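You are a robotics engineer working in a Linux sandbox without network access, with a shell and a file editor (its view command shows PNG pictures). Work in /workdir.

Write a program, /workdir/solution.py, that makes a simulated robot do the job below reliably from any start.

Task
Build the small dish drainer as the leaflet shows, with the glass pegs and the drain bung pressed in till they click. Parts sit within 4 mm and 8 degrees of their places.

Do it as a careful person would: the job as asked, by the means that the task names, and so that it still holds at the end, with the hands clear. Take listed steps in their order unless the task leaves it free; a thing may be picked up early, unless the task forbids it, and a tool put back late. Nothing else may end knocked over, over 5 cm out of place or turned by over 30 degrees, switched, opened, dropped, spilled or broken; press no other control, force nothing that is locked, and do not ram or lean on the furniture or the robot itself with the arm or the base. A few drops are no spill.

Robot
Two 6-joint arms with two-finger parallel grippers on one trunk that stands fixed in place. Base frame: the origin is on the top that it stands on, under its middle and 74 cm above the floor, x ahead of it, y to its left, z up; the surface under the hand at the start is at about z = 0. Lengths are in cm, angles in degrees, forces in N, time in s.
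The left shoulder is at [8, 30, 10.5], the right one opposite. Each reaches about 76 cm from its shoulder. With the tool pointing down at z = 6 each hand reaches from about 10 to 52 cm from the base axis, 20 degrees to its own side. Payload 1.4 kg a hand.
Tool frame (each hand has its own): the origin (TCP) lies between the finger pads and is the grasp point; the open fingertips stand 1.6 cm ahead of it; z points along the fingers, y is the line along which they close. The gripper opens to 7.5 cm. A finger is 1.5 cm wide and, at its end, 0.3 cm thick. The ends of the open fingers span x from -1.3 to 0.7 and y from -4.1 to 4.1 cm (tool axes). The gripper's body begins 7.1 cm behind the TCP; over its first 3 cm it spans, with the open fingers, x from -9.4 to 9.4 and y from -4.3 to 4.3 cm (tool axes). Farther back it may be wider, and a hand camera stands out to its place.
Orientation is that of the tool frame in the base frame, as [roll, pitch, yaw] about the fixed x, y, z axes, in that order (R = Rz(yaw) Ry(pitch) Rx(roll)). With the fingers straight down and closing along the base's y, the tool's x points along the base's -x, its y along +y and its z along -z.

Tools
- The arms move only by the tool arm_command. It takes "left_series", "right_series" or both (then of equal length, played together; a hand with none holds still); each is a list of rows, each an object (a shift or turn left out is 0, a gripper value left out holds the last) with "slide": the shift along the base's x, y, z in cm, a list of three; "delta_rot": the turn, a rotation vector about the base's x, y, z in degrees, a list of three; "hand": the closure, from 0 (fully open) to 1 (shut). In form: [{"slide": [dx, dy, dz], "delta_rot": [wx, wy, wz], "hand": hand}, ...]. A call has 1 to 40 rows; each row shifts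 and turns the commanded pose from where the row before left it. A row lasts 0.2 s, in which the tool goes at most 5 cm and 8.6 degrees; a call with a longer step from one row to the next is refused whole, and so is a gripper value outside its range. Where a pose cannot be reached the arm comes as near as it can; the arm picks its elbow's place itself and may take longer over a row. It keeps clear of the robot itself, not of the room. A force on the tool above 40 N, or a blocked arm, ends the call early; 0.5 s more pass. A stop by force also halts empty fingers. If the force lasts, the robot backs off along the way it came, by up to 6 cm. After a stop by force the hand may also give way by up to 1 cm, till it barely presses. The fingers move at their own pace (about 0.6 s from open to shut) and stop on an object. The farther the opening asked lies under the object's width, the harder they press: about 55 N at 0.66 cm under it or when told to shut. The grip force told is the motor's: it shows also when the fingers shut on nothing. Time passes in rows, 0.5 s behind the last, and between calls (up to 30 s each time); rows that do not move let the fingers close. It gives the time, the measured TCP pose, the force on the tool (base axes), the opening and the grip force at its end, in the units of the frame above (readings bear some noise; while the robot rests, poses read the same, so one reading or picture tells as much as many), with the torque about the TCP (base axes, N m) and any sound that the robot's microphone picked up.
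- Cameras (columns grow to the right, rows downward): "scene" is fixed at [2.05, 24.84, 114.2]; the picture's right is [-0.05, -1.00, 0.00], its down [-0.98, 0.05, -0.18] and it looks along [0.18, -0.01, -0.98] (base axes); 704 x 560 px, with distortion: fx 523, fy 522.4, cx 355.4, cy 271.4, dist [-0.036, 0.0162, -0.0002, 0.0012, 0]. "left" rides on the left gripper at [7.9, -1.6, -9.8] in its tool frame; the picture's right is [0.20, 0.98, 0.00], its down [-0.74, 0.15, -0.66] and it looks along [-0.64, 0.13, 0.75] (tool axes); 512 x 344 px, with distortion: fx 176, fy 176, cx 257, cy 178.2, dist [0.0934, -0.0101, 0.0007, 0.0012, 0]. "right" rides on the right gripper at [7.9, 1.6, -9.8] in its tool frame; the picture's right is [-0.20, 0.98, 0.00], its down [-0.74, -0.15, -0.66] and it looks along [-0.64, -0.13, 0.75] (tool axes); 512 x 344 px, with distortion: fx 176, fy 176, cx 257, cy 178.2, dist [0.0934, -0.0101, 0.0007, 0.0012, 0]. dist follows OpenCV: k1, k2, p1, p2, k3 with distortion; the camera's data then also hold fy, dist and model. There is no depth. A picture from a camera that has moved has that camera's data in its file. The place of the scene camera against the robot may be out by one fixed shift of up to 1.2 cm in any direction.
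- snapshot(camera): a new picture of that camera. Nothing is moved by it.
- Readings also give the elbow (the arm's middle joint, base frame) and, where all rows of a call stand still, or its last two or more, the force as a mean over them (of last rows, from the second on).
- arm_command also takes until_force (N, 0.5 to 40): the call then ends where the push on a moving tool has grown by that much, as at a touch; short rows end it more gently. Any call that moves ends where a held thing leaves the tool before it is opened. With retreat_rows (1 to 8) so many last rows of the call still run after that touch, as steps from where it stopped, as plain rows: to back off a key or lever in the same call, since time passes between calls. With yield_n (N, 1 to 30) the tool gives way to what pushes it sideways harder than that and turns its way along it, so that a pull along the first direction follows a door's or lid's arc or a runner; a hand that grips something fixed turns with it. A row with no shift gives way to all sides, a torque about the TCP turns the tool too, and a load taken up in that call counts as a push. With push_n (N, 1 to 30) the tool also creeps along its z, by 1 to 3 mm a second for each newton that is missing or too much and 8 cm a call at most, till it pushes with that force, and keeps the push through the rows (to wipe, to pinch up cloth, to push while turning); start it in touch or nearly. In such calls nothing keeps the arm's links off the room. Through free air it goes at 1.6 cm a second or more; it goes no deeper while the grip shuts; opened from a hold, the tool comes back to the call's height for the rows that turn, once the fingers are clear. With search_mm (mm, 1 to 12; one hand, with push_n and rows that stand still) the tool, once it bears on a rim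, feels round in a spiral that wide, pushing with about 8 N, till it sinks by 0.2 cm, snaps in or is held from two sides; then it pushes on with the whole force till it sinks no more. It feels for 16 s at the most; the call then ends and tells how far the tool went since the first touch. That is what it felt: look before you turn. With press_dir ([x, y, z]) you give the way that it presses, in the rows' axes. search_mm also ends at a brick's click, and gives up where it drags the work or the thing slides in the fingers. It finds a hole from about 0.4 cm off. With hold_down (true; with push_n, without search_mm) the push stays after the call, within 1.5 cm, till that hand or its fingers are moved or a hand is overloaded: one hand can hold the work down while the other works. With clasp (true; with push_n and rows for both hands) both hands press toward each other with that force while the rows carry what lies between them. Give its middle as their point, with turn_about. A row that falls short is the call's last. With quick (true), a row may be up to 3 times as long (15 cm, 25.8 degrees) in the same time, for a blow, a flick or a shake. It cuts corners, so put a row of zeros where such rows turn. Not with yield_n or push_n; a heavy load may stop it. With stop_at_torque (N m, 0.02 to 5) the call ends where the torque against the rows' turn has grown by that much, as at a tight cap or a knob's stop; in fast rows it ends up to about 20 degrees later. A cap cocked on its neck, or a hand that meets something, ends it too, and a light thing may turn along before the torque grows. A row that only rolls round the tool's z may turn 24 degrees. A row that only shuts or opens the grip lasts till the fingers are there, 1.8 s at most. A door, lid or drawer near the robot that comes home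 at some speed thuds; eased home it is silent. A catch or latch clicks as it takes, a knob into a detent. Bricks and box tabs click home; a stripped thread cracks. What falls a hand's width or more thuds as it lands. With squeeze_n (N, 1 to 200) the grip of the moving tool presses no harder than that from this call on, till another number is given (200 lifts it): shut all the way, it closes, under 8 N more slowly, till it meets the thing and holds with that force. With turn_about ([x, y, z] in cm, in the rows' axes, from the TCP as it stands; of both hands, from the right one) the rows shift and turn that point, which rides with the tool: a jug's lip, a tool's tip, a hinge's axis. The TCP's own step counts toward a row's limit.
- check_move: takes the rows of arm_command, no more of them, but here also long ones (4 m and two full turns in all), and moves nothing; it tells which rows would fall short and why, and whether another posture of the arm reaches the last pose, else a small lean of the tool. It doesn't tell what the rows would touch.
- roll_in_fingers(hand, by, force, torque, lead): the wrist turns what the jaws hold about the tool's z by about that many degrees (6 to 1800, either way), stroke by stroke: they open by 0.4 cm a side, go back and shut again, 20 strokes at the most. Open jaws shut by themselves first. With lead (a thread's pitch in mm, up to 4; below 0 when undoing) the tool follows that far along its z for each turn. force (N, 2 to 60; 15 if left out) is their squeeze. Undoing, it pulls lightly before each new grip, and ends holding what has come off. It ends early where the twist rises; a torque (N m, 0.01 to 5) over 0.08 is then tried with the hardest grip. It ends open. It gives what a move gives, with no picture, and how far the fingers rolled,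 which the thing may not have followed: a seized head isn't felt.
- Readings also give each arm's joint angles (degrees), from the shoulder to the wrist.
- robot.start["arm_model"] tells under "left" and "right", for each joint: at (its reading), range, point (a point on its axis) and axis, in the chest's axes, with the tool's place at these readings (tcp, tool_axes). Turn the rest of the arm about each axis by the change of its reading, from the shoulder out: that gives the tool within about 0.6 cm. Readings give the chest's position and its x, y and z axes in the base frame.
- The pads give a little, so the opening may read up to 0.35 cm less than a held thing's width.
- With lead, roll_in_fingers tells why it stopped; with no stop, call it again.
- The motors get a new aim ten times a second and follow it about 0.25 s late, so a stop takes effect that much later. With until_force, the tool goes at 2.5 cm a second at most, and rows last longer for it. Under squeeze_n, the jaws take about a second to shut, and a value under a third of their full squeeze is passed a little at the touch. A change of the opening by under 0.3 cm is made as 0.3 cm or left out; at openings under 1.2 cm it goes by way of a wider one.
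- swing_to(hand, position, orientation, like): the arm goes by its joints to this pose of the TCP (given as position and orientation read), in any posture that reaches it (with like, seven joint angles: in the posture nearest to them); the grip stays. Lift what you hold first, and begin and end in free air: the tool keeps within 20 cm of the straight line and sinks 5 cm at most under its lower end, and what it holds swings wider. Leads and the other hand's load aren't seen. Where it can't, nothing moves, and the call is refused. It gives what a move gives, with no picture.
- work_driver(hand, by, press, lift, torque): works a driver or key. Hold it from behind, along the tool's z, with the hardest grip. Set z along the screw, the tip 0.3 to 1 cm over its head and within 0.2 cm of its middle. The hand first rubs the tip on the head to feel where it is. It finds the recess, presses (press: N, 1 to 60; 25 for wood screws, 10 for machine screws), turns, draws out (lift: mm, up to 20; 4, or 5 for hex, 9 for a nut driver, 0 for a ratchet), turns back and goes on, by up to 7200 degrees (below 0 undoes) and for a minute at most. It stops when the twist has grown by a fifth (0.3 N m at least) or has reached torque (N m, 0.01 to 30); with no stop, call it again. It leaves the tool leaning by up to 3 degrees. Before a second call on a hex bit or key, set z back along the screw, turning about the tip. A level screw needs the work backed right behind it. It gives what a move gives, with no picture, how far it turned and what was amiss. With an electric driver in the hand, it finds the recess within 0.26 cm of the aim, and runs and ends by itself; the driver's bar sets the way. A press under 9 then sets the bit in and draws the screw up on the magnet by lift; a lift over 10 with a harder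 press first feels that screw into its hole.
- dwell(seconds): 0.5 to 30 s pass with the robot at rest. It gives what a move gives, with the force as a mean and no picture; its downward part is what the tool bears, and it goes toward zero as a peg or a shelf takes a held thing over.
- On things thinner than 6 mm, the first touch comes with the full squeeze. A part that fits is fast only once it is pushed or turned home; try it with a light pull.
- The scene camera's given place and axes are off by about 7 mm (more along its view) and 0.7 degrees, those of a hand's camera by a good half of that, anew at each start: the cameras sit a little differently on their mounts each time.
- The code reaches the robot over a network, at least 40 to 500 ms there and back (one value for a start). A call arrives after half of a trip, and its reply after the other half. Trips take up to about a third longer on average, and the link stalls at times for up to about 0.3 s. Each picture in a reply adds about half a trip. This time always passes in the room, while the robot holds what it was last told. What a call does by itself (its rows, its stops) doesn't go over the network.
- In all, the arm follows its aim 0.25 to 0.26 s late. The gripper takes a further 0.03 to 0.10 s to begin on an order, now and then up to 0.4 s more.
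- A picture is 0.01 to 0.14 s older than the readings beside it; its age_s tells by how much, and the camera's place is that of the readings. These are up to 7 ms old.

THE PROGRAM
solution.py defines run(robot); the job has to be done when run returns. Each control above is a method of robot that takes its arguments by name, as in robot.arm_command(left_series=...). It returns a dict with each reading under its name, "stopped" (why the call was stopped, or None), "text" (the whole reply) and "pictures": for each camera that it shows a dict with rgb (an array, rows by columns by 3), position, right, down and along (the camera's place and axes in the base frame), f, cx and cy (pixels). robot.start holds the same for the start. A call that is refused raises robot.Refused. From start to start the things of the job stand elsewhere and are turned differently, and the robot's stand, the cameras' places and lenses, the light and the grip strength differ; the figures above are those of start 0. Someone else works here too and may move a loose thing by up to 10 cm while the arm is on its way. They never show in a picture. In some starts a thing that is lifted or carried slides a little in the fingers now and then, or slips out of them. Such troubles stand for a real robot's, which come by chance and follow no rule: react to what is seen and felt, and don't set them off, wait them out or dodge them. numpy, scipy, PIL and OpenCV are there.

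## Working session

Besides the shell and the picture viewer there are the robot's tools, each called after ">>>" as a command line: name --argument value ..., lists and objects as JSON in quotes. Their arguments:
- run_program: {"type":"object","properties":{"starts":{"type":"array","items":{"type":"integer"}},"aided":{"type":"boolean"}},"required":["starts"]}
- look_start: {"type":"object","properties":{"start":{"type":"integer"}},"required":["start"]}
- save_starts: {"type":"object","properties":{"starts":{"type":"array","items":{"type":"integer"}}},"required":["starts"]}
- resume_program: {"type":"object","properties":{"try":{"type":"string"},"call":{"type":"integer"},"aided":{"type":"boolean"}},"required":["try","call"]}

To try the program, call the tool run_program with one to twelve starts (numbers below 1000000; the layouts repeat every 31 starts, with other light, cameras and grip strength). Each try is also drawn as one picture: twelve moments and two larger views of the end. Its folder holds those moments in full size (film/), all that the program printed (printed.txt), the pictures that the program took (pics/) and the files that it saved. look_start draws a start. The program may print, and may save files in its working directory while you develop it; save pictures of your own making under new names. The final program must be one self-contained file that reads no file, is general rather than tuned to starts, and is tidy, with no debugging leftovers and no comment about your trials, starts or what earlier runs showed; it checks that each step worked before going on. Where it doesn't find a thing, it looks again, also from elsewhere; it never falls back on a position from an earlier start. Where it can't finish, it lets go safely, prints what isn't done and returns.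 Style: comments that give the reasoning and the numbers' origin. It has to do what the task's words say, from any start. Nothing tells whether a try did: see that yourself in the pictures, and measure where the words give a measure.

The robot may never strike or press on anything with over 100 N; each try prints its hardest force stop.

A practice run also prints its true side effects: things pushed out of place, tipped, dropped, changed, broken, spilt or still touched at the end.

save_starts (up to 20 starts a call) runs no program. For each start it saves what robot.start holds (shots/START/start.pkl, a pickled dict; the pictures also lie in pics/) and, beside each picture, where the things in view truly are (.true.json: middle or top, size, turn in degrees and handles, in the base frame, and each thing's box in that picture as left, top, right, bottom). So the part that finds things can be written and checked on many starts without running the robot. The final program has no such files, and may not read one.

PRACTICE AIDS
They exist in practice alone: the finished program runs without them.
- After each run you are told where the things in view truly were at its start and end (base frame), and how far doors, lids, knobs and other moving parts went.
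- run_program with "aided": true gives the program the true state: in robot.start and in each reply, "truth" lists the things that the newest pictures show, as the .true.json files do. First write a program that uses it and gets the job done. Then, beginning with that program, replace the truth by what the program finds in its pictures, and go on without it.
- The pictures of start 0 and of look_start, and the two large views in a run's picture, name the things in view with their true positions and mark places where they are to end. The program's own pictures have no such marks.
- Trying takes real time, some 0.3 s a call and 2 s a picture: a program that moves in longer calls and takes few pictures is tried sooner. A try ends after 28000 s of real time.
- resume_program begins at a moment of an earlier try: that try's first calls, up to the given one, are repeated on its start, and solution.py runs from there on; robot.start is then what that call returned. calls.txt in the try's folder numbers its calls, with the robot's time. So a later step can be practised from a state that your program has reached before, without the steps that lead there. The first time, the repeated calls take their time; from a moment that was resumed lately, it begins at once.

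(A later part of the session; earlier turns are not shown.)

```bash
cd /workdir && cat src/1_geom.py src/2_shapes.py
```

```text
import itertools

import cv2
import numpy as np
from numpy.linalg import inv, norm
from scipy.spatial import ConvexHull
from scipy.spatial.transform import Rotation

# ---------------------------------------------------------------------------------------------
# Poses: 4x4 matrices in cm. Small motions are six numbers: a shift and a turn in degrees.
# ---------------------------------------------------------------------------------------------

X, Y, Z = np.eye(3)
RAD = np.pi / 180


def unit(v):
    return v / np.maximum(norm(v, axis=-1, keepdims=True), 1e-9)


def pose(shift=(0, 0, 0), turn=(0, 0, 0)):
    T = np.eye(4)
    T[:3, :3] = cv2.Rodrigues(RAD * np.array(turn, float))[0]
    T[:3, 3] = shift
    return T


def flat(x, y, yaw=0, z=0):
    return pose((x, y, z), yaw * Z)


def turn_of(R):
    return Rotation.from_matrix(R[:3, :3]).as_rotvec(degrees=True)


def yaw_of(T):
    return np.arctan2(T[1, 0], T[0, 0]) / RAD


def motion(T):
    return np.r_[T[:3, 3], turn_of(T)]


def carry(T, points):
    return np.asarray(points, float) @ T[:3, :3].T + T[:3, 3]


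def shifted(T, shift):
    return pose(shift) @ T


def spread(shift, turn, frame=np.eye(4)):
    """Covariance of a small motion that has these deviations along and about `frame`'s axes."""
    R, t = frame[:3, :3], frame[:3, 3]
    A = np.block([[R, RAD * np.cross(t, R.T).T], [np.zeros((3, 3)), R]])
    return A @ np.diag(np.r_[shift * np.ones(3), turn * np.ones(3)] ** 2) @ A.T


def facing(yaw, lean=(0, 0, 0)):
    """Fingers down, the hand camera looking toward `yaw`; then turned by `lean` (base axes)."""
    return pose(turn=lean) @ pose(turn=yaw * Z) @ pose(turn=180 * Y)


class Chain:
    """Kinematics from the arm's own description; `offsets` and `stand` correct it."""
    JOINTS = [0, 1, 3, 4, 5, 6]     # the third of the seven readings belongs to no joint
    MARGIN = 3                      # degrees kept from the stops, for corrections

    def __init__(self, model, chest):
        self.home, limits, points, axes = (np.array(model[key], float)[self.JOINTS]
                                           for key in ('at', 'range', 'point', 'axis'))
        self.low, self.high = limits.T
        self.points, self.axes = points + chest, unit(axes)
        self.tool = pose(np.add(model['tcp'], chest), turn_of(np.transpose(model['tool_axes'])))
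        self.offsets, self.stand = np.zeros(6), np.eye(4)

    def links(self, q):
        """The tool's pose, and a point and the direction of each joint's axis."""
        T, points, axes = self.stand, [], []
        for point, axis, angle in zip(self.points, self.axes, q + self.offsets - self.home):
            points.append(carry(T, point))
            axes.append(T[:3, :3] @ axis)
            step = pose(turn=angle * axis)
            step[:3, 3] = point - carry(step, point)
            T = T @ step
        return T @ self.tool, np.array(points), np.array(axes)

    def forward(self, q):
        return self.links(q)[0]

    def solve(self, goal, q=None, pivot=(0, 0, 0), margin=MARGIN):
        """Joints for `goal`, and how far they miss it. At a stop the tool leans about `pivot`."""
        if q is None:
            x, y, _ = goal[:3, 3] - self.points[0]
            q = np.r_[self.axes[0, 2] * np.arctan2(y, x) / RAD, self.home[1:]]
        low, high, aim = self.low + margin, self.high - margin, carry(goal, pivot)
        weight = 0.03               # cm that one degree is worth: the place comes first
        for _ in range(40):
            T, points, axes = self.links(q)
            at = carry(T, pivot)
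            off = np.r_[aim - at, turn_of(goal[:3, :3] @ T[:3, :3].T)]
            J = np.vstack([RAD * np.cross(axes, at - points).T, weight * axes.T])
            error = off * np.repeat([1, weight], 3)
            for _ in range(2):
                step = np.linalg.solve(J.T @ J + 2e-5 * np.eye(6), J.T @ error)
                J = J * ~((q <= low) & (step < 0) | (q >= high) & (step > 0))
            if abs(step).max() < 0.005:
                break
            q = np.clip(q + step * min(1, 25 / abs(step).max()), low, high)
        return q, norm(off[:3]) + norm(off[3:]) / 5


# ---------------------------------------------------------------------------------------------
# Shapes. Sizes were measured from hand-camera pictures of the kit. Every frame has its origin
# in the middle of the thing's underside and z up.
# ---------------------------------------------------------------------------------------------

# Colour weights whose sum over (inside - outside) is positive across an edge of that kind.
ANY = np.zeros(3)
LIGHT = np.ones(3) / 3
DARK = -LIGHT
WOOD = np.array([0.8, 0.0, -0.8])
TEAL = np.array([-1.5, 1.0, 0.5])
GREY = np.array([0.9, -3.0, 2.1])

POINT, TANGENT, FACE, BACK, KIND, RADIUS = (slice(k, k + 3) for k in range(0, 18, 3))


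def spokes(count):
    angle = (np.arange(count) + 0.5) * 2 * np.pi / count
    return np.stack([np.cos(angle), np.sin(angle), 0 * angle], 1)


class Outline:
    """Short pieces of edge. Each has the thing's inside on its left, seen from outside.

    A piece shows only while its `face` looks toward the camera and its `back` away from it. With
    a `radius` it stands for the flank of a round bar that runs through its point.
    """

    def __init__(self):
        self.rows = np.zeros((0, 16))

    def add(self, points, tangent, kind, face=(0, 0, 0), back=(0, 0, 0), radius=0):
        rows = np.zeros((len(points), 16))
        for column, value in zip((POINT, TANGENT, FACE, BACK, KIND, RADIUS),
                                 (points, tangent, face, back, kind, radius)):
            rows[:, column] = value
        self.rows = np.vstack([self.rows, rows])
        return self

    def line(self, a, b, kind, gap=0.5, **more):
        a, b = np.array(a, float), np.array(b, float)
        count = int(norm(b - a) / gap + 0.5) or 1
        along = (np.arange(count)[:, None] + 0.5) / count
        return self.add(a + along * (b - a), unit(b - a), kind, **more)

    def bar(self, a, b, radius, kind, gap=0.5):
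        return self.line(a, b, kind, gap, radius=radius).line(b, a, kind, gap, radius=radius)

    def dome(self, centre, radius, kind, way, count=12):
        """The round end of an upright bar; `way` is 1 at its top and -1 at its foot."""
        out = spokes(count)
        return self.add(np.tile(centre, (count, 1)), np.cross(Z, out), kind, face=-way * out, radius=radius)

    def circle(self, centre, radius, kind, count=12, wall=0):
        out = spokes(count)
        return self.add(centre + radius * out, np.cross(Z, out), kind, face=wall * out)

    def rectangle(self, centre, half, kind, wall=0, corner=0.1, gap=0.5, radius=0):
        """Level sides; `wall` 1 keeps those near the camera, -1 the far ones."""
        corners = np.array([[-1, -1, 0], [1, -1, 0], [1, 1, 0], [-1, 1, 0]]) * (*half, 0) + centre
        for a, b in zip(corners, np.roll(corners, -1, 0)):
            t = unit(b - a)
            self.line(a + corner * t, b - corner * t, kind, gap,
                      face=wall * np.cross(t, Z), radius=radius)
        return self

    def block(self, size, gap=0.7):
        """A wooden block: its foot and its lit top's edge in front, its top's edge behind."""
        *half, height = size
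        self.rectangle(0 * Z, half, WOOD, 1, gap=gap)
        self.rectangle(height * Z, half, LIGHT, 1, gap=gap)
        return self.rectangle(height * Z, half, WOOD, -1, gap=gap)


def carry_rows(T, rows):
    rows = rows.copy()
    for column in (POINT, TANGENT, FACE, BACK):
        rows[:, column] = rows[:, column] @ T[:3, :3].T
    rows[:, POINT] += T[:3, 3]
    return rows


# Half length, half width and height.
TRAY = (20, 12, 2.3)
RAIL = (13.7, 1.1, 1.8)
HOOP = (4.8, 0.3, 9.4)
CUP = (2.8, 5.5, 8.5)
DIVIDER = (2.45, 0.2, 10.5)
PEG = (0.8, 0.8, 10.6)
BUNG = (1.4, 1.4, 2.5)
HOOP_STAND = (11.7, 5.8, 3.0)
DIVIDER_STAND = (3.03, 2.52, 2.04)
PEG_STAND = (4.5, 4.5, 1.5)

FLOOR = 0.8                                     # the tray's floor
PINS = [(x, y, 2.1) for x in (-17.1, 8.1) for y in (0, 9)]
SOCKETS = [(x, -7.5, 2.08) for x in (-15.5, -8, -0.5, 7)]
RING = (15, -7.5, 1.48)
FRAME = (15, 4.5, 1.88)
HOLES = 3.4 * np.arange(-3, 4)                  # along a rail, and along the hoops' stand
LEG, BAR, WIRE = 4.5, 9.1, 0.26                 # a hoop: half its span, its bar's height, its radius


def tray_outline():
    edges = Outline()
    edges.rectangle(1.68 * Z, (19.75, 11.75), GREY, -1, corner=1.5, gap=0.8, radius=0.25)
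    edges.rectangle(0.8 * Z, (20, 11.95), GREY, 1, corner=1.5, gap=0.8)
    for pin in PINS:
        edges.circle(pin, 0.38, LIGHT, 10)
    for socket in SOCKETS:
        edges.circle(socket - 0.06 * Z, 0.52, DARK, 12).circle(socket, 1.0, LIGHT, 18)
    edges.circle(RING, 1.48, LIGHT, 22).circle(RING - 0.06 * Z, 1.05, DARK, 16)
    edges.rectangle(FRAME, (3.18, 5.86), LIGHT, 1, gap=0.6)
    return edges.rectangle(FRAME, (2.91, 5.59), DARK, -1, gap=0.6)


def rail_outline():
    edges = Outline().block(np.add(RAIL, (0.03, 0.03, 0)), 0.5)
    for x in HOLES:
        edges.circle((x, 0, RAIL[2] - 0.07), 0.3, DARK)
    for x in (-12.6, 12.6):
        edges.circle((x, 0, RAIL[2] - 0.07), 0.41, DARK)
    return edges


def hoop_outline():
    """Two legs, shoulders of 1.5 cm radius and a level bar."""
    edges, angle = Outline(), np.linspace(0, np.pi / 2, 5)
    half = np.c_[np.r_[LEG, LEG - 1.5 + 1.5 * np.cos(angle)], np.zeros(6),
                 np.r_[0, BAR - 1.5 + 1.5 * np.sin(angle)]]
    path = np.vstack([half, half[::-1] * (-1, 1, 1)])
    for a, b in zip(path, path[1:]):
        edges.bar(a, b, WIRE, ANY)
    for x in (-LEG, LEG):
        edges.dome((x, 0, WIRE), WIRE, ANY, -1, 8)
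    return edges


def cup_outline():
    """The rim inside and out, the foot, and the four rounded corners."""
    edges, top = Outline(), CUP[2] * Z
    edges.rectangle(top, (2.79, 5.48), LIGHT, -1, corner=0.8, gap=0.4)
    edges.rectangle(top, (2.48, 5.18), DARK, corner=0.7, gap=0.4)
    edges.rectangle(0.1 * Z, (2.72, 5.39), LIGHT, 1, corner=0.8, gap=0.3)
    for x, y in itertools.product((-1, 1), repeat=2):
        ends = np.array([(2.19 * x, 4.84 * y, 0.6), (2.19 * x, 4.84 * y, 8)])
        edges.line(*ends[::x * y], LIGHT, face=x * X, back=y * Y, radius=0.63)
        edges.line(*ends[::-x * y], LIGHT, face=y * Y, back=x * X, radius=0.63)
    return edges


def divider_outline():
    """A plate with bevelled upper corners. An edge is on its silhouette where one of the edge's
    two faces shows and the other does not."""
    edges, rim = Outline(), np.array([(2.42, 0, 0), (2.42, 0, 9.5), (1.82, 0, 10.47)])
    rim = np.vstack([rim, rim[::-1] * (-1, 1, 1)])
    for side, (start, end) in itertools.product((-1, 1), zip(rim, np.roll(rim, -1, 0))):
        narrow = np.cross(Y, unit(end - start))
        ends = np.array([start, end]) + side * DIVIDER[1] * Y
        edges.line(*ends[::-side], TEAL, 0.4, face=side * Y, back=narrow)
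        edges.line(*ends[::side], TEAL, 0.4, face=narrow, back=side * Y)
    return edges


def peg_outline():
    """A tapering shaft with a round head, on a thinner stub."""
    edges = Outline().bar(0.2 * Z, 0.6 * Z, 0.55, TEAL, 0.2)
    for z in np.arange(1.6, 9.5):
        edges.bar(z * Z, (z + 1) * Z, 0.815 - 0.0125 * z, TEAL, 0.35)
    edges.circle(0 * Z, 0.47, TEAL, 14, wall=1).circle(1.28 * Z, 0.75, TEAL, 20, wall=1)
    return edges.dome(9.85 * Z, 0.68, TEAL, 1, 20)


def bung_outline():
    """Only the silhouette shows. Seen aslant, the knob takes over from the flange's far side."""
    edges, out = Outline().circle(0.95 * Z, 1.37, DARK, 48, wall=1), spokes(48)
    edges.add(1.25 * Z + 1.37 * out, np.cross(Z, out), DARK, face=out + 0.65 * Z, back=out)
    out = spokes(24)
    return edges.add(2.5 * Z + 0.71 * out, np.cross(Z, out), DARK, face=-out - 0.4 * Z)


def box(size, x=0, y=0, z=0):
    """Middle and half widths of a box that stands at this place."""
    a, b, height = size
    return np.array([(x, y, z + height / 2), (a, b, height / 2)])


def sheet(a, b, z, gap=1.0):
    """Points over a level rectangle with these half widths."""
    xs, ys = (np.linspace(-h, h, 1 + int(2 * h / gap + 0.9)) for h in (a, b))
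    return np.array([(x, y, z) for x in xs for y in ys])


def border(a, b, z, gap=1.0):
    points = sheet(a, b, z, gap)
    return points[(abs(points[:, :2]) > (a - 0.01, b - 0.01)).any(1)]


class Kind:
    """What a thing is like: its edges, its bulk, and patches (points, colour, weight) by which it
    is first found. It looks the same after a turn by `repeat` degrees."""

    def __init__(self, name, outline, boxes, patches=(), repeat=180):
        self.name, self.outline, self.boxes = name, outline, boxes
        self.patches, self.repeat = patches, repeat
        a, b, self.top = np.max([middle + half for middle, half in boxes], axis=0)
        self.feet = np.array(list(itertools.product((-a, a), (-b, b), [0])))


PEG_SEATS = [flat(x, y, z=0.3) for x in (-2.8, 2.8) for y in (-2.8, 2.8)]

tray_kind = Kind('base', tray_outline(), [box((20, 12, FLOOR))]
                 + [box((20, 0.25, 1.95), y=y) for y in (-11.75, 11.75)]
                 + [box((0.25, 12, 1.95), x=x) for x in (-19.75, 19.75)]
                 + [box((0.14, 5.86, FRAME[2]), FRAME[0] + x, FRAME[1]) for x in (-3.05, 3.05)]
                 + [box((3.18, 0.14, FRAME[2]), FRAME[0], FRAME[1] + y) for y in (-5.73, 5.73)],
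                 [(border(19, 11, 1.5), 'tray', 1), (sheet(16, 8, 1.5, 3), 'tray', 0.5),
                  (border(21.5, 13.5, 1.5), 'tray', -1)])
rail_kind = Kind('rail', rail_outline(), [box(RAIL)],
                 [(sheet(13, 0.5, 1.5), 'rail', 0.6), (border(14.5, 2.5, 1.5), 'rail', -0.6),
                  (np.outer((-13.2, 13.2), X) + 1.5 * Z, 'rail', 0.3),
                  (np.outer((-14.7, 14.7), X) + 1.5 * Z, 'rail', -0.3)])
hoop_kind = Kind('hoop', hoop_outline(), [box((0.3, 0.3, 9.1), x) for x in (-LEG, LEG)]
                 + [box((4.5, 0.3, 0.8), z=8.6)])
cup_kind = Kind('cup', cup_outline(), [box((2.8, 5.5, 0.25))]
                + [box((0.13, 5.5, 8.5), x) for x in (-2.67, 2.67)]
                + [box((2.8, 0.13, 8.5), y=y) for y in (-5.37, 5.37)],
                [(sheet(2.4, 5.1, 8), 'white', 0.5), (sheet(2.4, 5.1, 0.5), 'white', 0.5),
                 (border(4, 6.7, 0), 'table', 0.4), (border(4, 6.7, 8), 'white', -0.5)])
divider_kind = Kind('divider', divider_outline(), [box(DIVIDER)],
                    [(np.vstack([sheet(2, 0, z) for z in (3.5, 6.5, 9.5)]), 'teal', 1)])
peg_kind = Kind('peg', peg_outline(), [box(PEG)], [(np.outer((3, 6, 9), Z), 'teal', 0.3)], repeat=1)
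bung_kind = Kind('bung', bung_outline(), [box((1.4, 1.4, 1.25)), box((0.7, 0.7, 2.5))],
                 [(sheet(0.7, 0.7, 1.2, 0.5), 'black', 1), (border(2.3, 2.3, 1.2), 'black', -1.5),
                  (border(2.3, 2.3, 0), 'table', 0.3)], repeat=1)
hoop_stand_kind = Kind('hoop stand', Outline().block(HOOP_STAND), [box(HOOP_STAND)],
                       [(border(11.1, 5.3, 3), 'wood', 1), (sheet(9, 3, 3, 2), 'wood', 0.3),
                        (border(13, 7.1, 3), 'wood', -0.8)])
divider_stand_kind = Kind('divider stand', Outline().block(DIVIDER_STAND, 0.4), [box(DIVIDER_STAND)],
                          [(border(2.5, 1.8, 2), 'wood', 0.6), (border(4.3, 3.6, 2), 'wood', -0.5)])
peg_stand_kind = Kind('peg stand', Outline().block(PEG_STAND, 0.5), [box(PEG_STAND)],
                      [(border(4, 4, 1.5), 'wood', 1), (sheet(2, 2, 1.5), 'wood', 0.6),
                       (border(5.7, 5.7, 1.5), 'wood', -1)], repeat=90)

# The robot's own feet, which the hand has to keep away from.
mast_kind = Kind('mast', Outline(), [box((4.6, 4.6, 4)), box((3.2, 3.2, 25))])
shoulder_kind = Kind('shoulder', Outline(), [box((3.6, 10, 1)), box((4, 4, 15))])
```

```bash
cd /workdir && cat src/3_vision.py src/4_scene.py
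```

```text
# ---------------------------------------------------------------------------------------------
# Pictures, and the fit of an outline to their edges
# ---------------------------------------------------------------------------------------------

# A finger in the tool frame, y counted from its pad, as two convex pieces.
FINGER = [np.array([(0.6, 0, 1.65), (0.6, 0.3, 1.65), (-1.0, 0, 1.6), (-1.0, 0.3, 1.6),
                    (0.6, 0, -1.4), (0.6, 0.82, -1.4), (-3.2, 0, -1.4), (-3.2, 0.8, -1.4)]),
          np.array([(0.6, 0, -1.4), (0.6, 0.82, -1.4), (-3.2, 0, -1.4), (-3.2, 0.8, -1.4),
                    (0.6, 0, -6.6), (0.6, 2.5, -5.3), (0.6, 2.5, -7), (-8.5, 0, -6.6),
                    (-8.5, 2.5, -6.6)])]


def fingers(opening):
    return [(piece + opening / 2 * Y) * (1, side, 1) for piece in FINGER for side in (-1, 1)]


def finger_outline(opening):
    """The fingers' crisp edges; they show where the camera truly sits on its hand."""
    edges = Outline()
    for side in (-1, 1):
        for a, b, face in (((0.6, 0.38, 0.8), (0.6, 0.79, -1.3), 0),
                           ((0.6, 0.96, -1.63), (0.6, 2.35, -4.98), 0),
                           ((-4.76, 0.21, -3.16), (-1.53, 0, 0.46), -1),
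                           ((0.6, 0, -1.3), (0.6, 0, 0.8), 1),
                           ((0.5, 0.04, 1.655), (0.5, 0.14, 1.655), 0)):
            ends = (np.array([a, b]) + opening / 2 * Y) * (1, side, 1)
            edges.line(*ends[::-side], DARK, 0.05 if b[2] > 1.6 else 0.15, face=face * side * Y)
    return edges.rows


class View:
    """One picture of a hand camera, with the arm's joints and opening at that moment."""

    def __init__(self, picture, arm):
        self.arm, self.opening = arm, arm.opening
        self.lens = [picture[key] for key in ('f', 'fy', 'cx', 'cy', 'dist')]
        self.rgb = cv2.GaussianBlur(picture['rgb'].astype(np.float32), (0, 0), 0.6)
        self.q = arm.told.solve(camera_of(picture) @ inv(arm.told_mount), arm.q, margin=-5)[0]
        self.rgb = self.rgb[:int(0.72 * len(self.rgb))]     # below that lies the gripper's body
        self.blinds = [ConvexHull(carry(inv(arm.mount), piece)).equations
                       for piece in fingers(self.opening)]

    @property
    def camera(self):
        return self.arm.chain.forward(self.q) @ self.arm.mount

    def pixels(self, points):
        f, fy, cx, cy, (k1, k2, p1, p2, k3) = self.lens
        x, y = np.moveaxis(points[..., :2] / np.maximum(points[..., 2:], 0.5), -1, 0)
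        r2 = np.minimum(x * x + y * y, 5)       # beyond the corners the polynomial folds back
        bulge = 1 + r2 * (k1 + r2 * (k2 + r2 * k3))
        return np.stack([cx + f * (x * bulge + 2 * p1 * x * y + p2 * (r2 + 2 * x * x)),
                         cy + fy * (y * bulge + 2 * p2 * x * y + p1 * (r2 + 2 * y * y))], -1)

    def shows(self, points):
        """Pixels of these points (camera frame), and which of them are in plain sight."""
        at, size = self.pixels(points), np.array(self.rgb.shape[1::-1])
        seen = (points[..., 2] > 2) & ((at >= 3) & (at <= size - 4)).all(-1)
        for planes in self.blinds:
            # Where each sight line enters and leaves a finger, taken 1.2 mm (2 px) too stout.
            slope = points[seen] @ planes[:, :3].T + 1e-9
            meets = (0.12 - planes[:, 3]) / slope
            enters, leaves = np.where(slope < 0, meets, 0).max(1), np.where(slope > 0, meets, 1).min(1)
            seen[seen] = enters > leaves
        return at, seen

    def trace(self, rows, T):
        """Project outline rows: pixels, outward normals, which show, and pixels per motion."""
        R = T[:3, :3]
        points, tangent = carry(T, rows[:, POINT]), rows[:, TANGENT] @ R.T
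        points = points + rows[:, RADIUS] * unit(np.cross(points, tangent))
        at, seen = self.shows(points)
        slope = np.stack([self.pixels(points + 0.01 * axis) - at for axis in (X, Y, Z)], 2) / 0.01
        along = unit((slope @ tangent[..., None])[..., 0])
        normal = along[:, ::-1] * (-1, 1)
        sight = unit(points) @ R
        seen &= ~rows[:, FACE].any(1) | ((rows[:, FACE] * sight).sum(1) < -0.03)
        seen &= (rows[:, BACK] * sight).sum(1) >= 0
        pull = (normal[:, None] @ slope)[:, 0] @ R
        return at, normal, seen, np.c_[pull, RAD * np.cross(rows[:, POINT], pull)]

    def contrast(self, at, normal, kinds, reach):
        """Edge strength at half-pixel steps across each piece, in units of the grain."""
        steps = np.arange(-2 * reach - 2, 2 * reach + 3) / 2
        colours = 0
        for aside in (-0.8, 0, 0.8):
            spots = at[:, None] + steps[:, None] * normal[:, None]
            spots = (spots + aside * normal[:, None, ::-1] * (1, -1)).astype(np.float32)
            colours = colours + cv2.remap(self.rgb, spots, None, cv2.INTER_CUBIC,
                                          borderMode=cv2.BORDER_REPLICATE) / 3
        fall = colours[:, :-2] - colours[:, 2:]
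        strength = np.where(kinds.any(1)[:, None], (fall * kinds[:, None]).sum(2),
                            norm(fall, axis=2) / 2)
        return steps[1:-1], strength / (1.5 + 0.02 * colours[:, 1:-1].mean(2))


def camera_of(picture):
    axes = np.transpose([picture[key] for key in ('right', 'down', 'along')])
    return pose(picture['position'], turn_of(axes))


class Fit:
    """An outline's pose before the camera, starting from `guess` with covariance `doubt`.

    `pose` is the result, `step` the motion from the guess, `weight` the inverse covariance that
    the picture alone gives it, and `share` the part of the `count` pieces in sight that met an edge.
    """

    def __init__(self, view, rows, guess, doubt):
        self.view, self.rows, self.guess = view, rows, guess
        self.root = np.linalg.cholesky(doubt + 1e-9 * np.eye(6))
        self.x, self.weight, self.share, self.count = np.zeros(6), np.zeros((6, 6)), 0, 0
        if self.search():
            for reach in (4, 3, 2, 2):
                self.refine(reach)

    @property
    def step(self):
        return self.root @ self.x

    @property
    def pose(self):
        return self.guess @ pose(*self.step.reshape(2, 3))

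    def measure(self, reach=None):
        at, normal, seen, J = self.view.trace(self.rows, self.pose)
        self.count = seen.sum()
        if self.count < 10:
            return None
        J = J[seen]
        reach = reach or int(np.clip(3 * np.percentile(norm(J @ self.root, axis=1), 80), 4, 30))
        return (J, *self.view.contrast(at[seen], normal[seen], self.rows[seen, KIND], reach))

    def search(self):
        """Draw poses from the doubt and close in on those that put most pieces on edges."""
        measured = self.measure()
        if measured is None:
            return False
        J, steps, strength = measured
        pieces = slice(None, None, 1 + len(J) // 250)
        J, strength = J[pieces] @ self.root, np.maximum(strength[pieces], 0)
        merit = (strength / (1.5 + strength)).astype(np.float32)
        random, mean, root = np.random.default_rng(0), np.zeros(6), np.eye(6)
        for _ in range(6):
            drawn = mean + random.standard_normal((600, 6)) @ root.T
            slack = 1 + 2 * int(0.5 * np.median(norm(J @ root, axis=1)))
            wide = cv2.blur(cv2.dilate(merit, np.ones((1, slack))), (slack, 1))
            index = np.clip(2 * (drawn @ J.T - steps[0]) + 0.5, 0, len(steps) - 1).astype(int)
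            score = wide[np.arange(len(J)), index].mean(1) - 0.004 * (drawn ** 2).sum(1)
            best = drawn[np.argsort(-score)[:30]]
            mean, root = best.mean(0), np.linalg.cholesky(np.cov(best.T) + 0.1 * root @ root.T)
        self.x = best[:5].mean(0)
        return True

    def refine(self, reach):
        """Least squares on each piece's nearest clear edge; stray ones fade out."""
        measured = self.measure(reach)
        if measured is None:
            self.share = 0
            return
        J, steps, strength = measured
        left, middle, right = strength[:, :-2], strength[:, 1:-1], strength[:, 2:]
        peak = (middle > left) & (middle >= right) & (middle > 0.5)
        merit = peak * np.sqrt(np.maximum(middle, 0)) * np.exp(-(steps[1:-1] / reach) ** 2)
        pick = np.arange(len(J)), merit.argmax(1)
        left, middle, right = left[pick], middle[pick], right[pick]
        offset = steps[1:-1][pick[1]] + (right - left) / np.maximum(8 * middle - 4 * (left + right), 1e-6)
        trust = peak[pick] * np.clip(middle / 2, 0, 1)
        A, start = J @ self.root, self.x
        for _ in range(4):
            miss = offset - A @ (self.x - start)
            # Neighbouring pieces share their errors, so each counts as good to 0.7 px only.
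            weight = trust / (1 + (4 * miss / reach) ** 2) / max(0.7, reach / 3) ** 2
            self.x = self.x + np.linalg.solve(A.T * weight @ A + np.eye(6),
                                              A.T @ (weight * miss) - self.x)
        self.weight = J.T * weight @ J
        self.share = np.mean((trust > 0.3) & (abs(miss) < 1))


# ---------------------------------------------------------------------------------------------
# The things on the table, and how they are found
# ---------------------------------------------------------------------------------------------

# By how many cm and degrees a calibrated camera still strays: over the tray, and at full reach.
WOBBLE, STRAY = (0.07, 0.2), (0.15, 0.35)

# Shares of an outline that meet edges: true poses reach 0.75 to 1 and false ones stay under 0.5,
# except for long things that are shifted along themselves.
GOOD, SURE = 0.6, 0.88

# Against the green table, which cancels each camera's colour cast: log(red / green),
# log(blue / green), the tolerance of these, and the range of log brightness.
COLOURS = {'table': (0.0, 0.02, 0.05, -1.0, 1.0), 'tray': (0.04, 0.21, 0.05, -1.2, 0.2),
           'rail': (0.34, -0.36, 0.11, -1.5, 2.0), 'wood': (0.26, -0.15, 0.09, -1.5, 2.0),
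           'white': (0.1, 0.1, 0.035, -0.8, 2.0), 'teal': (-0.56, 0.05, 0.2, -1.5, 2.0),
           'black': (0.08, 0.12, 0.12, -9.0, -0.75)}


def tones(rgb):
    red, green, blue = np.moveaxis(np.log(np.maximum(rgb, 0) + 3), -1, 0)
    return np.stack([red - green, blue - green, green], -1)


def table_colour(views):
    """The middle of all mildly green pixels; wood is redder and the teal parts far greener."""
    seen = np.vstack([tones(view.rgb.reshape(-1, 3)[::5]) for view in views])
    red, blue = seen[:, 0], seen[:, 1]
    green = (red > -0.3) & (red < 0.08) & (red + blue < -0.16)
    return np.median(seen[green] if green.sum() > 200 else seen, axis=0)


def likeness(view, points, colour):
    """How well the picture shows this colour at these world points: 0 to 1, or nan if unseen."""
    local = carry(inv(view.camera), points)
    at, seen = view.shows(local)
    tone = tones(cv2.remap(view.rgb, at.astype(np.float32), None, cv2.INTER_LINEAR)) - view.arm.table
    red, blue, tolerance, darkest, brightest = COLOURS[colour]
    match = np.clip(2 - norm(tone[..., :2] - (red, blue), axis=-1) / tolerance, 0, 1)
    match *= (tone[..., 2] > darkest) & (tone[..., 2] < brightest)
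    # Flat sight lines cross too many other things.
    steep = view.camera[2, 3] - points[..., 2] > 0.35 * norm(local, axis=-1)
    return np.where(seen & steep, match, np.nan)


def candidates(views, patches, repeat, centre, reach, others=(), berth=0, count=5):
    """Poses on the free table near `centre` at which these colour patches fit best."""
    gap = 0.5
    margin = int(max(norm(points[:, :2], axis=1).max() for points, _, _ in patches) / gap) + 1
    half = int(reach / gap) + margin
    grid = np.stack(np.meshgrid(*(c + gap * np.arange(-half, half + 1) for c in centre[:2]), [0]), -1)[:, :, 0]
    layers = {}
    for points, colour, weight in patches:
        for point in points:
            layers.setdefault((colour, round(point[2], 1)), []).append([*point, weight / len(points)])
    yaws = np.arange(0, repeat, min(10, 120 / margin))
    scores = np.zeros((len(yaws), *grid.shape[:2]), np.float32)
    for (colour, z), points in layers.items():
        points = np.array(points)
        seen = np.array([likeness(view, grid + z * Z, colour) for view in views])
        sights, seen = (~np.isnan(seen)).sum(0), np.nan_to_num(seen)
        # Bare table is often hidden behind things, so one sight of it is enough.
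        layer = seen.max(0) if colour == 'table' else seen.sum(0) / np.maximum(sights, 1)
        layer = np.where(sights > 0, layer, 0.25).astype(np.float32)
        for score, yaw in zip(scores, yaws):
            column, row, _ = (margin + carry(flat(0, 0, yaw), points[:, :3]) / gap).round().astype(int).T
            kernel = np.zeros((2 * margin + 1,) * 2, np.float32)
            np.add.at(kernel, (row, column), points[:, 3])
            score += cv2.filter2D(layer, -1, kernel)
    free = abs(grid - centre)[..., :2].max(-1) <= reach
    for other in others:
        free &= distance(other, grid) > berth
    best = free * scores.max(0) / sum(max(weight, 0) for _, _, weight in patches)
    for _ in range(count):
        row, column = np.unravel_index(best.argmax(), best.shape)
        if best[row, column] < 0.35:
            return
        yield flat(*grid[row, column, :2], yaws[scores[:, row, column].argmax()])
        best[norm(grid - grid[row, column], axis=-1) < 2 + 0.15 * margin * gap] = 0


class Thing:
    """A part or a stand. It rests on the table (no parent), in another thing, or in a hand."""

    def __init__(self, kind, parent=None, local=None):
        self.kind, self.parent, self.local = kind, parent, local

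    @property
    def pose(self):
        return self.local if self.parent is None else self.parent.pose @ self.local

    @property
    def root(self):
        return self.parent.root if isinstance(self.parent, Thing) else self

    def within(self, other):
        return self is other or isinstance(self.parent, Thing) and self.parent.within(other)


class Scene:
    GROUND = np.mgrid[-20:80, -80:100, 0:1][..., 0].transpose(1, 2, 0)     # a point per cm

    def __init__(self):
        self.things, self.bare = [], np.zeros(self.GROUND.shape[:2], bool)

    def add(self, *details):
        self.things.append(Thing(*details))
        return self.things[-1]

    def placed(self):
        return [thing for thing in self.things if thing.root.local is not None]

    def note_table(self, view):
        self.bare |= likeness(view, self.GROUND, 'table') > 0.5

    def strange_ground(self):
        """Cells on or beside which something unknown may stand: no bare table was seen there."""
        known = self.bare.copy()
        for thing in self.placed():
            known |= distance(thing, self.GROUND + 0.5 * Z) < 2
        strange = cv2.morphologyEx(np.uint8(~known), cv2.MORPH_OPEN, np.ones((3, 3)))
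        return cv2.dilate(strange, np.ones((3, 3)))

    def outline(self, view, thing, members=None):
        """The edges of a thing and of what it holds, in its own frame, less those behind others."""
        eye, known, rows = view.camera[:3, 3], [(other, other.pose) for other in self.placed()], []
        for member, T in known:
            if member in members if members else member.within(thing):
                points = carry(T, member.kind.outline.rows[:, POINT])
                clear = np.ones(len(points), bool)
                for other, U in known:
                    if other is not member:
                        start = carry(inv(U), eye)
                        ray = carry(inv(U), points) - start + 1e-9
                        for middle, half in other.kind.boxes:
                            sides = np.array([(middle + s * (half + 0.1) - start) / ray for s in (-1, 1)])
                            enters, leaves = sides.min(0).max(1), sides.max(0).min(1)
                            clear &= (enters > leaves) | (enters > 0.985) | (leaves < 0)
                rows.append(carry_rows(inv(thing.pose) @ T, member.kind.outline.rows[clear]))
        return np.vstack(rows)

    def fit(self, view, thing, shift, turn, members=None):
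        """Fit a thing that stands level, within about `shift` and `turn` of its known pose."""
        guess = inv(view.camera) @ thing.pose
        own = spread((shift, shift, 0.01), (0.01, 0.01, turn * (thing.kind.repeat > 1) + 0.01))
        doubt = own + spread(*STRAY, inv(guess))
        fit = Fit(view, self.outline(view, thing, members), guess, doubt)
        x, y, _, _, _, yaw = own @ inv(doubt) @ fit.step
        fit.level, fit.seen = thing.pose @ flat(x, y, yaw), view.camera @ fit.pose
        return fit

    def confirm(self, views, thing, shift, turn):
        """Refine a loose thing's pose in the nearest views; the share of its edges that they show."""
        def merit(fits):
            """A few pieces can match by chance, so ten that missed are counted in."""
            return sum(fit.share * fit.count for fit in fits) / (10 + sum(fit.count for fit in fits))

        near = sorted(views, key=lambda view: -view.trace(
            thing.kind.outline.rows, inv(view.camera) @ thing.pose)[2].sum()
            / norm(view.camera[:3, 3] - thing.pose[:3, 3]))[:3]
        thing.local = max((self.fit(view, thing, shift, turn) for view in near),
                          key=lambda fit: fit.count * (fit.share - 0.5)).level
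        return merit([self.fit(view, thing, 0.2, 1) for view in near])

    def find(self, views, thing, centre, reach, least=GOOD):
        """Search for a loose thing by colour, and accept the place where its edges agree best."""
        before, found = thing.local, None
        others = [other for other in self.placed() if other.root is not thing and other.parent is None]
        patches = list(thing.kind.patches)
        for part in self.things:
            if part.parent is thing and thing.kind is not tray_kind:
                patches += [(carry(part.local, points), *rest) for points, *rest in part.kind.patches]
        berth = min(thing.kind.boxes[0][1][:2]) - 0.5
        for thing.local in candidates(views, patches, thing.kind.repeat, centre, reach, others, berth):
            if thing.kind is tray_kind and abs(yaw_of(inv(before) @ thing.local)) > 90:
                thing.local = thing.local @ flat(0, 0, 180)
            share = self.confirm(views, thing, 0.5, 4)
            if share > least:
                least, found = share, thing.local
            if share > SURE:
                break
        thing.local = before if found is None else found
        return found is not None


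def distance(thing, points):
    """From world points to a thing's bulk."""
    local = carry(inv(thing.pose), points)
    return np.min([norm(np.maximum(abs(local - middle) - half, 0), axis=-1)
                   for middle, half in thing.kind.boxes], axis=0)
```

```bash
cd /workdir && cat src/5_arm.py src/6_calib.py src/7_plan.py
```

```text
# ---------------------------------------------------------------------------------------------
# The arm
# ---------------------------------------------------------------------------------------------

class Trouble(Exception):
    """A step did not work; the text says what was seen or felt."""


class Arm:
    """One arm with its camera. `told` are the robot's own figures, `chain` the corrected ones."""

    def __init__(self, robot, side):
        start = robot.start
        self.robot, self.side = robot, side
        self.told, self.chain = (Chain(start['arm_model'][side], start['chest position'])
                                 for _ in range(2))
        self.note(start)
        self.told_mount = inv(self.told.forward(self.q)) @ camera_of(start['pictures'][side])
        self.mount = self.told_mount
        self.heard = []
        self.table = None           # the table's colour as this camera sees it

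    def note(self, reply):
        def reading(name):
            return np.array(reply[f'{self.side}_{name}'], float)
        turn = Rotation.from_euler('xyz', reading('orientation'), degrees=True)
        read = pose(reading('position'), turn.as_rotvec(degrees=True))
        self.q = self.told.solve(read, reading('joint angles')[Chain.JOINTS], margin=-5)[0]
        self.opening, self.force = float(reading('opening')), reading('contact_force')
        return reply

    @property
    def pose(self):
        return self.chain.forward(self.q)

    @property
    def shoulder(self):
        return self.chain.points[0]

    def look(self):
        view = View(self.listen(self.robot.snapshot(camera=self.side))['pictures'][self.side], self)
        self.q = view.q
        return view

    def listen(self, reply):
        if reply.get('heard'):
            self.heard.append(reply['heard'])
        return reply

    def send(self, rows, **options):
        return self.note(self.listen(self.robot.arm_command(**{self.side + '_series': rows}, **options)))

    def follow(self, path, step=2.5, rest=2, **options):
        """Pass through these joint vectors. Rows count from the reading, so the soft joints'
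        present lag is made up for; `rest` still rows let the wrist settle."""
        poses = [self.told.forward(q) for q in [self.q, *path]]
        rows = []
        for a, b in zip(poses, poses[1:]):
            shift, turn = b[:3, 3] - a[:3, 3], turn_of(b[:3, :3] @ a[:3, :3].T)
            count = 1 + int(max(norm(shift) / step, norm(turn) / min(8, 3 * step)))
            rows += [{'slide': list(shift / count), 'delta_rot': list(turn / count)}] * count
        rows += [{}] * rest
        for first in range(0, len(rows), 40):
            reply = self.send(rows[first:first + 40], **options)
            if reply['stopped']:
                break
        return reply

    def move(self, goal, pivot=(0, 0, 0), **options):
        """A straight move, solved every 2 cm."""
        count = 1 + int(norm((goal - self.pose)[:3, 3]) / 2)
        back, path = motion(inv(goal) @ self.pose), [self.q]
        for left in np.linspace(1, 0, count + 1)[1:]:
            path.append(self.chain.solve(goal @ pose(*left * back.reshape(2, 3)), path[-1], pivot, 0.5)[0])
        return self.follow(path[1:], **options)

    def miss(self, goal, points):
        """How far these tool points are, sideways, from where `goal` has them."""
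        return norm((carry(self.pose, points) - carry(goal, points))[:, :2], axis=1).max()

    def land(self, goal, points, play, tries=6):
        """Come to `goal` till these tool points are within `play`. Friction leaves each joint behind
        on the side it came from, and one that reverses costs 2 to 4 mm. So every joint comes in by
        at least a degree, and the way it will go on when the tool sinks. That scatters by 0.6 mm."""
        pivot, chain = np.mean(points, axis=0), self.chain
        q = chain.solve(goal, self.q, pivot, 0.5)[0]
        back = chain.solve(shifted(goal, 1.2 * Z), q, pivot, 0.5)[0] - q
        back = np.where(back < 0, -1, 1) * np.maximum(abs(back), (1, 1, 1, 1.5, 1.5, 1.5))
        back = np.clip(q + back, chain.low + 0.5, chain.high - 0.5) - q
        end = q
        for _ in range(tries):
            self.follow([end + share * back for share in (1, 1, 0.75, 0.5, 0.25, 0)], step=1)
            miss = self.miss(goal, points)
            say(' L%.2f' % miss, end='')  #D
            if miss < play and abs(carry(self.pose, pivot) - carry(goal, pivot))[2] < 0.25:
                return
            end = q if miss > 0.2 else (q + self.q) / 2     # half of a small miss is only scatter

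    def push(self, force, **options):
        return self.send([{}] * 8, push_n=force, press_dir=[0, 0, -1], **options)

    def grip(self, opening, **options):
        return self.send([{'hand': float(np.clip(1 - opening / 7.5, 0, 1))}], **options)

    def climb(self, q, height, pivot):
        """Joints along the way straight up till `pivot` (tool frame) is that high. The wrist
        cannot keep the fingers upright far up, so the tool then leans outward about the pivot."""
        T = self.chain.forward(q)
        rise, path = height - carry(T, pivot)[2], [q]
        count = int(np.ceil(rise / 2))
        for k in range(count):
            path.append(self.chain.solve(shifted(T, rise * (k + 1) / count * Z), path[-1], pivot)[0])
        return path

    def route(self, q, height, pivot):
        """Up to `height`, across by the joints (which keeps them in range), and down to `q`."""
        up, down = self.climb(self.q, height, pivot), self.climb(q, height, pivot)
        a, b = self.chain.forward(up[-1]), self.chain.forward(down[-1])
        count = 1 + int(max(norm(a[:3, 3] - b[:3, 3]) / 2.3, abs(up[-1] - down[-1]).max() / 6))
        across = [self.climb(between, height, pivot)[-1]
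                  for between in np.linspace(up[-1], down[-1], count + 1)[1:-1]]
        return up[1:] + across + down[::-1]


# ---------------------------------------------------------------------------------------------
# Calibration: the readings are off by up to 6 degrees, mostly through fixed joint offsets
# ---------------------------------------------------------------------------------------------

class Calibration:
    """Joint offsets, camera mount, shoulder place and the tray's pose, from views of the tray.

    The first arm fixes the map, so its shoulder may only shift in height; a second arm shifts
    to agree with the tray as the first one saw it (`tray_known`).
    """

    def __init__(self, arm, tray, tray_known):
        self.arm, self.first_tray, self.sightings = arm, tray, {}
        shift, place = (1.5, (0.1, 0.1, 0.1)) if tray_known else (0.01, (2, 2, 4))
        shoulder = (shift, shift, 0.3, 0.5, 1.0)
        self.mount_doubt = spread(0.35, 0.35, arm.told_mount)
        self.prior = np.diag(np.r_[[2.5] * 6, [1] * 6, shoulder, place] ** -2)
        self.prior[6:12, 6:12] = inv(self.mount_doubt)
        self.x, self.pull = np.zeros(20), np.zeros(20)
        self.solve()

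    def apply(self, x):
        arm = self.arm
        arm.chain.offsets = x[:6]
        arm.mount = inv(pose(x[6:9], x[9:12])) @ arm.told_mount
        arm.chain.stand = pose(arm.shoulder + x[12:15], (*x[15:17], 0)) @ pose(-arm.shoulder)
        self.tray = self.first_tray @ flat(*x[17:])

    def misses(self, sightings):
        """How each sighted pose differs from the predicted one, and the slope of that."""
        def at(x):
            self.apply(x)
            return np.array([motion(inv(self.tray) @ view.camera @ seen) for view, seen in sightings])
        nudged = np.stack([at(self.x + 1e-3 * e) for e in np.eye(20)], -1)
        miss = at(self.x)
        return miss, (nudged - miss[..., None]) / 1e-3

    def solve(self):
        for _ in range(3):
            H, g = self.prior.copy(), self.pull - self.prior @ self.x
            if self.sightings:
                misses = self.misses([(view, fit.pose) for view, fit in self.sightings.items()])
                for fit, miss, J in zip(self.sightings.values(), *misses):
                    W = inv(inv(fit.weight + np.eye(6)) + spread(*WOBBLE, inv(fit.pose)))
                    W = W / max(1, miss @ W @ miss / 15)    # a wrong fit must not drag the rest
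                    H, g = H + J.T @ W @ J, g - J.T @ W @ miss
            self.x = self.x + np.linalg.solve(H, g)
        self.doubt = inv(H)
        self.apply(self.x)

    def add_fingers(self, view):
        blinds, view.blinds = view.blinds, []
        fit = Fit(view, finger_outline(view.opening), inv(self.arm.told_mount), self.mount_doubt)
        view.blinds = blinds
        if fit.share > 0.6:
            self.prior[6:12, 6:12] += fit.weight
            self.pull[6:12] += fit.weight @ fit.step
            self.solve()

    def add_tray(self, view, rows):
        guess = inv(view.camera) @ self.tray
        J = self.misses([(view, guess)])[1][0]
        fit = Fit(view, rows, guess, J @ self.doubt @ J.T + 2 * spread(*WOBBLE, inv(guess)))
        self.sightings.pop(view, None)
        if fit.share > 0.6 and fit.count > 60:
            self.sightings[view] = fit
        self.solve()
        return fit


# ---------------------------------------------------------------------------------------------
# How each kind of part is taken and seated
# ---------------------------------------------------------------------------------------------

def hand_bulk(opening):
    """Points about 1 cm apart over the fingers and the underside of the body and camera."""
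    points = list(sheet(9.6, 4.3, -7.1, 1.2))
    for z in np.linspace(1.6, -6.6, 10):
        far = np.interp(-z, (-1.6, -0.8, 3.5, 6.6), (-1.0, -1.2, -5.1, -9.0))
        thick = np.interp(-z, (-1.6, 1.4, 5.3), (0.3, 0.8, 2.5))
        points += itertools.product(np.linspace(0.6, far, 3 + int(-far)),
                                    np.outer((-1, 1), (opening / 2, opening / 2 + thick)).flat, [z])
    return np.array(points)


def grips(height, yaws, leans, rolls=(0,), slides=(0,), depth=0):
    """Tool poses in a part's frame, each with its cost; the first of each choice is the best.
    The tool slides along its x, rolls about that, and leans about the closing line, all through
    the point `depth` ahead of the TCP, which comes to lie at `height`."""
    return sorted(((abs(lean - leans[0]) / 8 + abs(roll - rolls[0]) / 8 + abs(slide - slides[0]),
                    pose(height * Z) @ facing(yaw) @ pose(slide * X, roll * X)
                    @ pose(turn=lean * Y) @ pose(-depth * Z))
                   for yaw, lean, roll, slide in itertools.product(yaws, leans, rolls, slides)),
                  key=lambda grip: grip[0])


class Handling:
    """`width` between the pads, `opening` on the way in and out, and the `lift` that frees the part
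    from where it stands. Over its seat it meets the rim at height `entry` and is guided from
    `inside` down; it has to arrive within `play`, and `press` (N) sends it home."""

    def __init__(self, grips, width, opening, lift, entry, inside, play, press, clicks=False):
        self.grips, self.width, self.opening, self.lift = grips, width, opening, lift
        self.entry, self.inside, self.play, self.press, self.clicks = entry, inside, play, press, clicks


ROUND = range(0, 360, 20)
LEANS = (-10, 0, -20, -30, 10, -40, 20, -50)     # below 0 is outward, which eases the wrist
HANDLING = {
    rail_kind: Handling(grips(0.45, (0, 180), (0, 10, -10, 20, -20), slides=(0, 2, -2, 4, -4), depth=1.6),
                        2.2, 3.4, 2.5, 1.5, 0.9, 0.12, 8),
    hoop_kind: Handling(grips(BAR, (0, 180), LEANS, (-25, -15, -35, 0, 25), depth=0.4),
                        0.5, 2.2, 3.2, 1.8, 1.1, 0.08, 10),
    cup_kind: Handling(grips(6.2, (90, 270), LEANS, slides=(0, 1.5, -1.5)),
                       5.6, 7.3, 2.0, 1.1, 0.6, 0.1, 10),
    divider_kind: Handling(grips(7.7, (0, 180), LEANS, depth=0.8),
                           0.4, 2.6, 2.4, 8.1, 6.9, 0.1, 10),
    peg_kind: Handling(grips(9.0, ROUND, LEANS, depth=0.4),
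                       1.4, 3.2, 1.8, 1.3, 0.95, 0.15, 28, clicks=True),
    bung_kind: Handling(grips(1.45, ROUND, (0, -10, 10, -20), depth=1.6),
                        1.4, 3.4, 2.0, 0.8, 0.55, 0.12, 28, clicks=True)}
TALLEST = 12.5              # of the things that share the table


def clearance(scene, points, ignore):
    others = [thing for thing in scene.placed() if thing not in ignore]
    return min(distance(thing, points).min() for thing in others)


def plan(scene, arms, part, seat):
    """The arm, the grip and the part's final pose that suit both the taking and the seating."""
    how = HANDLING[part.kind]
    bulk = hand_bulk(how.opening)
    goals = [seat @ flat(0, 0, yaw) for yaw in range(0, 360, max(20, part.kind.repeat))]
    strange, known = scene.strange_ground(), {}

    def strain(arm, place, grip, rise):
        """What speaks against holding the part so at `place` and `rise` above it."""
        T = place @ grip
        key = arm, rise, (T.round(3) + 0).tobytes()
        if key not in known:
            known[key] = np.inf
            points = carry(T, bulk)
            room = min(clearance(scene, points + up * Z, [part]) for up in (0, 2))
            if room > 0.1:
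                q, miss = arm.chain.solve(T)
                tilt = arm.chain.solve(shifted(T, rise * Z), q, inv(grip)[:3, 3])[1]
                if miss < 0.05 and tilt < 1.2:
                    i, j, _ = (points[points[:, 2] < TALLEST] - scene.GROUND[0, 0]).round().astype(int).T
                    known[key] = (8 * max(0, 1 - room) + 0.15 * strange[i, j].sum()
                                  + (q[5] / 90) ** 4 + 6 * tilt)
        return known[key]

    best = (np.inf,)
    for extra, arm in arms:
        for cost, grip in how.grips:
            if extra + cost < best[0]:
                cost += extra + strain(arm, part.pose, grip, how.lift)
                for goal in goals:
                    if cost < best[0]:
                        total = cost + strain(arm, goal, grip, how.entry + 0.5)
                        if total < best[0]:
                            best = total, arm, grip, goal
    if best[0] == np.inf:
        raise Trouble(f'no grip on the {part.kind.name} can be reached')
    return best[1:]
```

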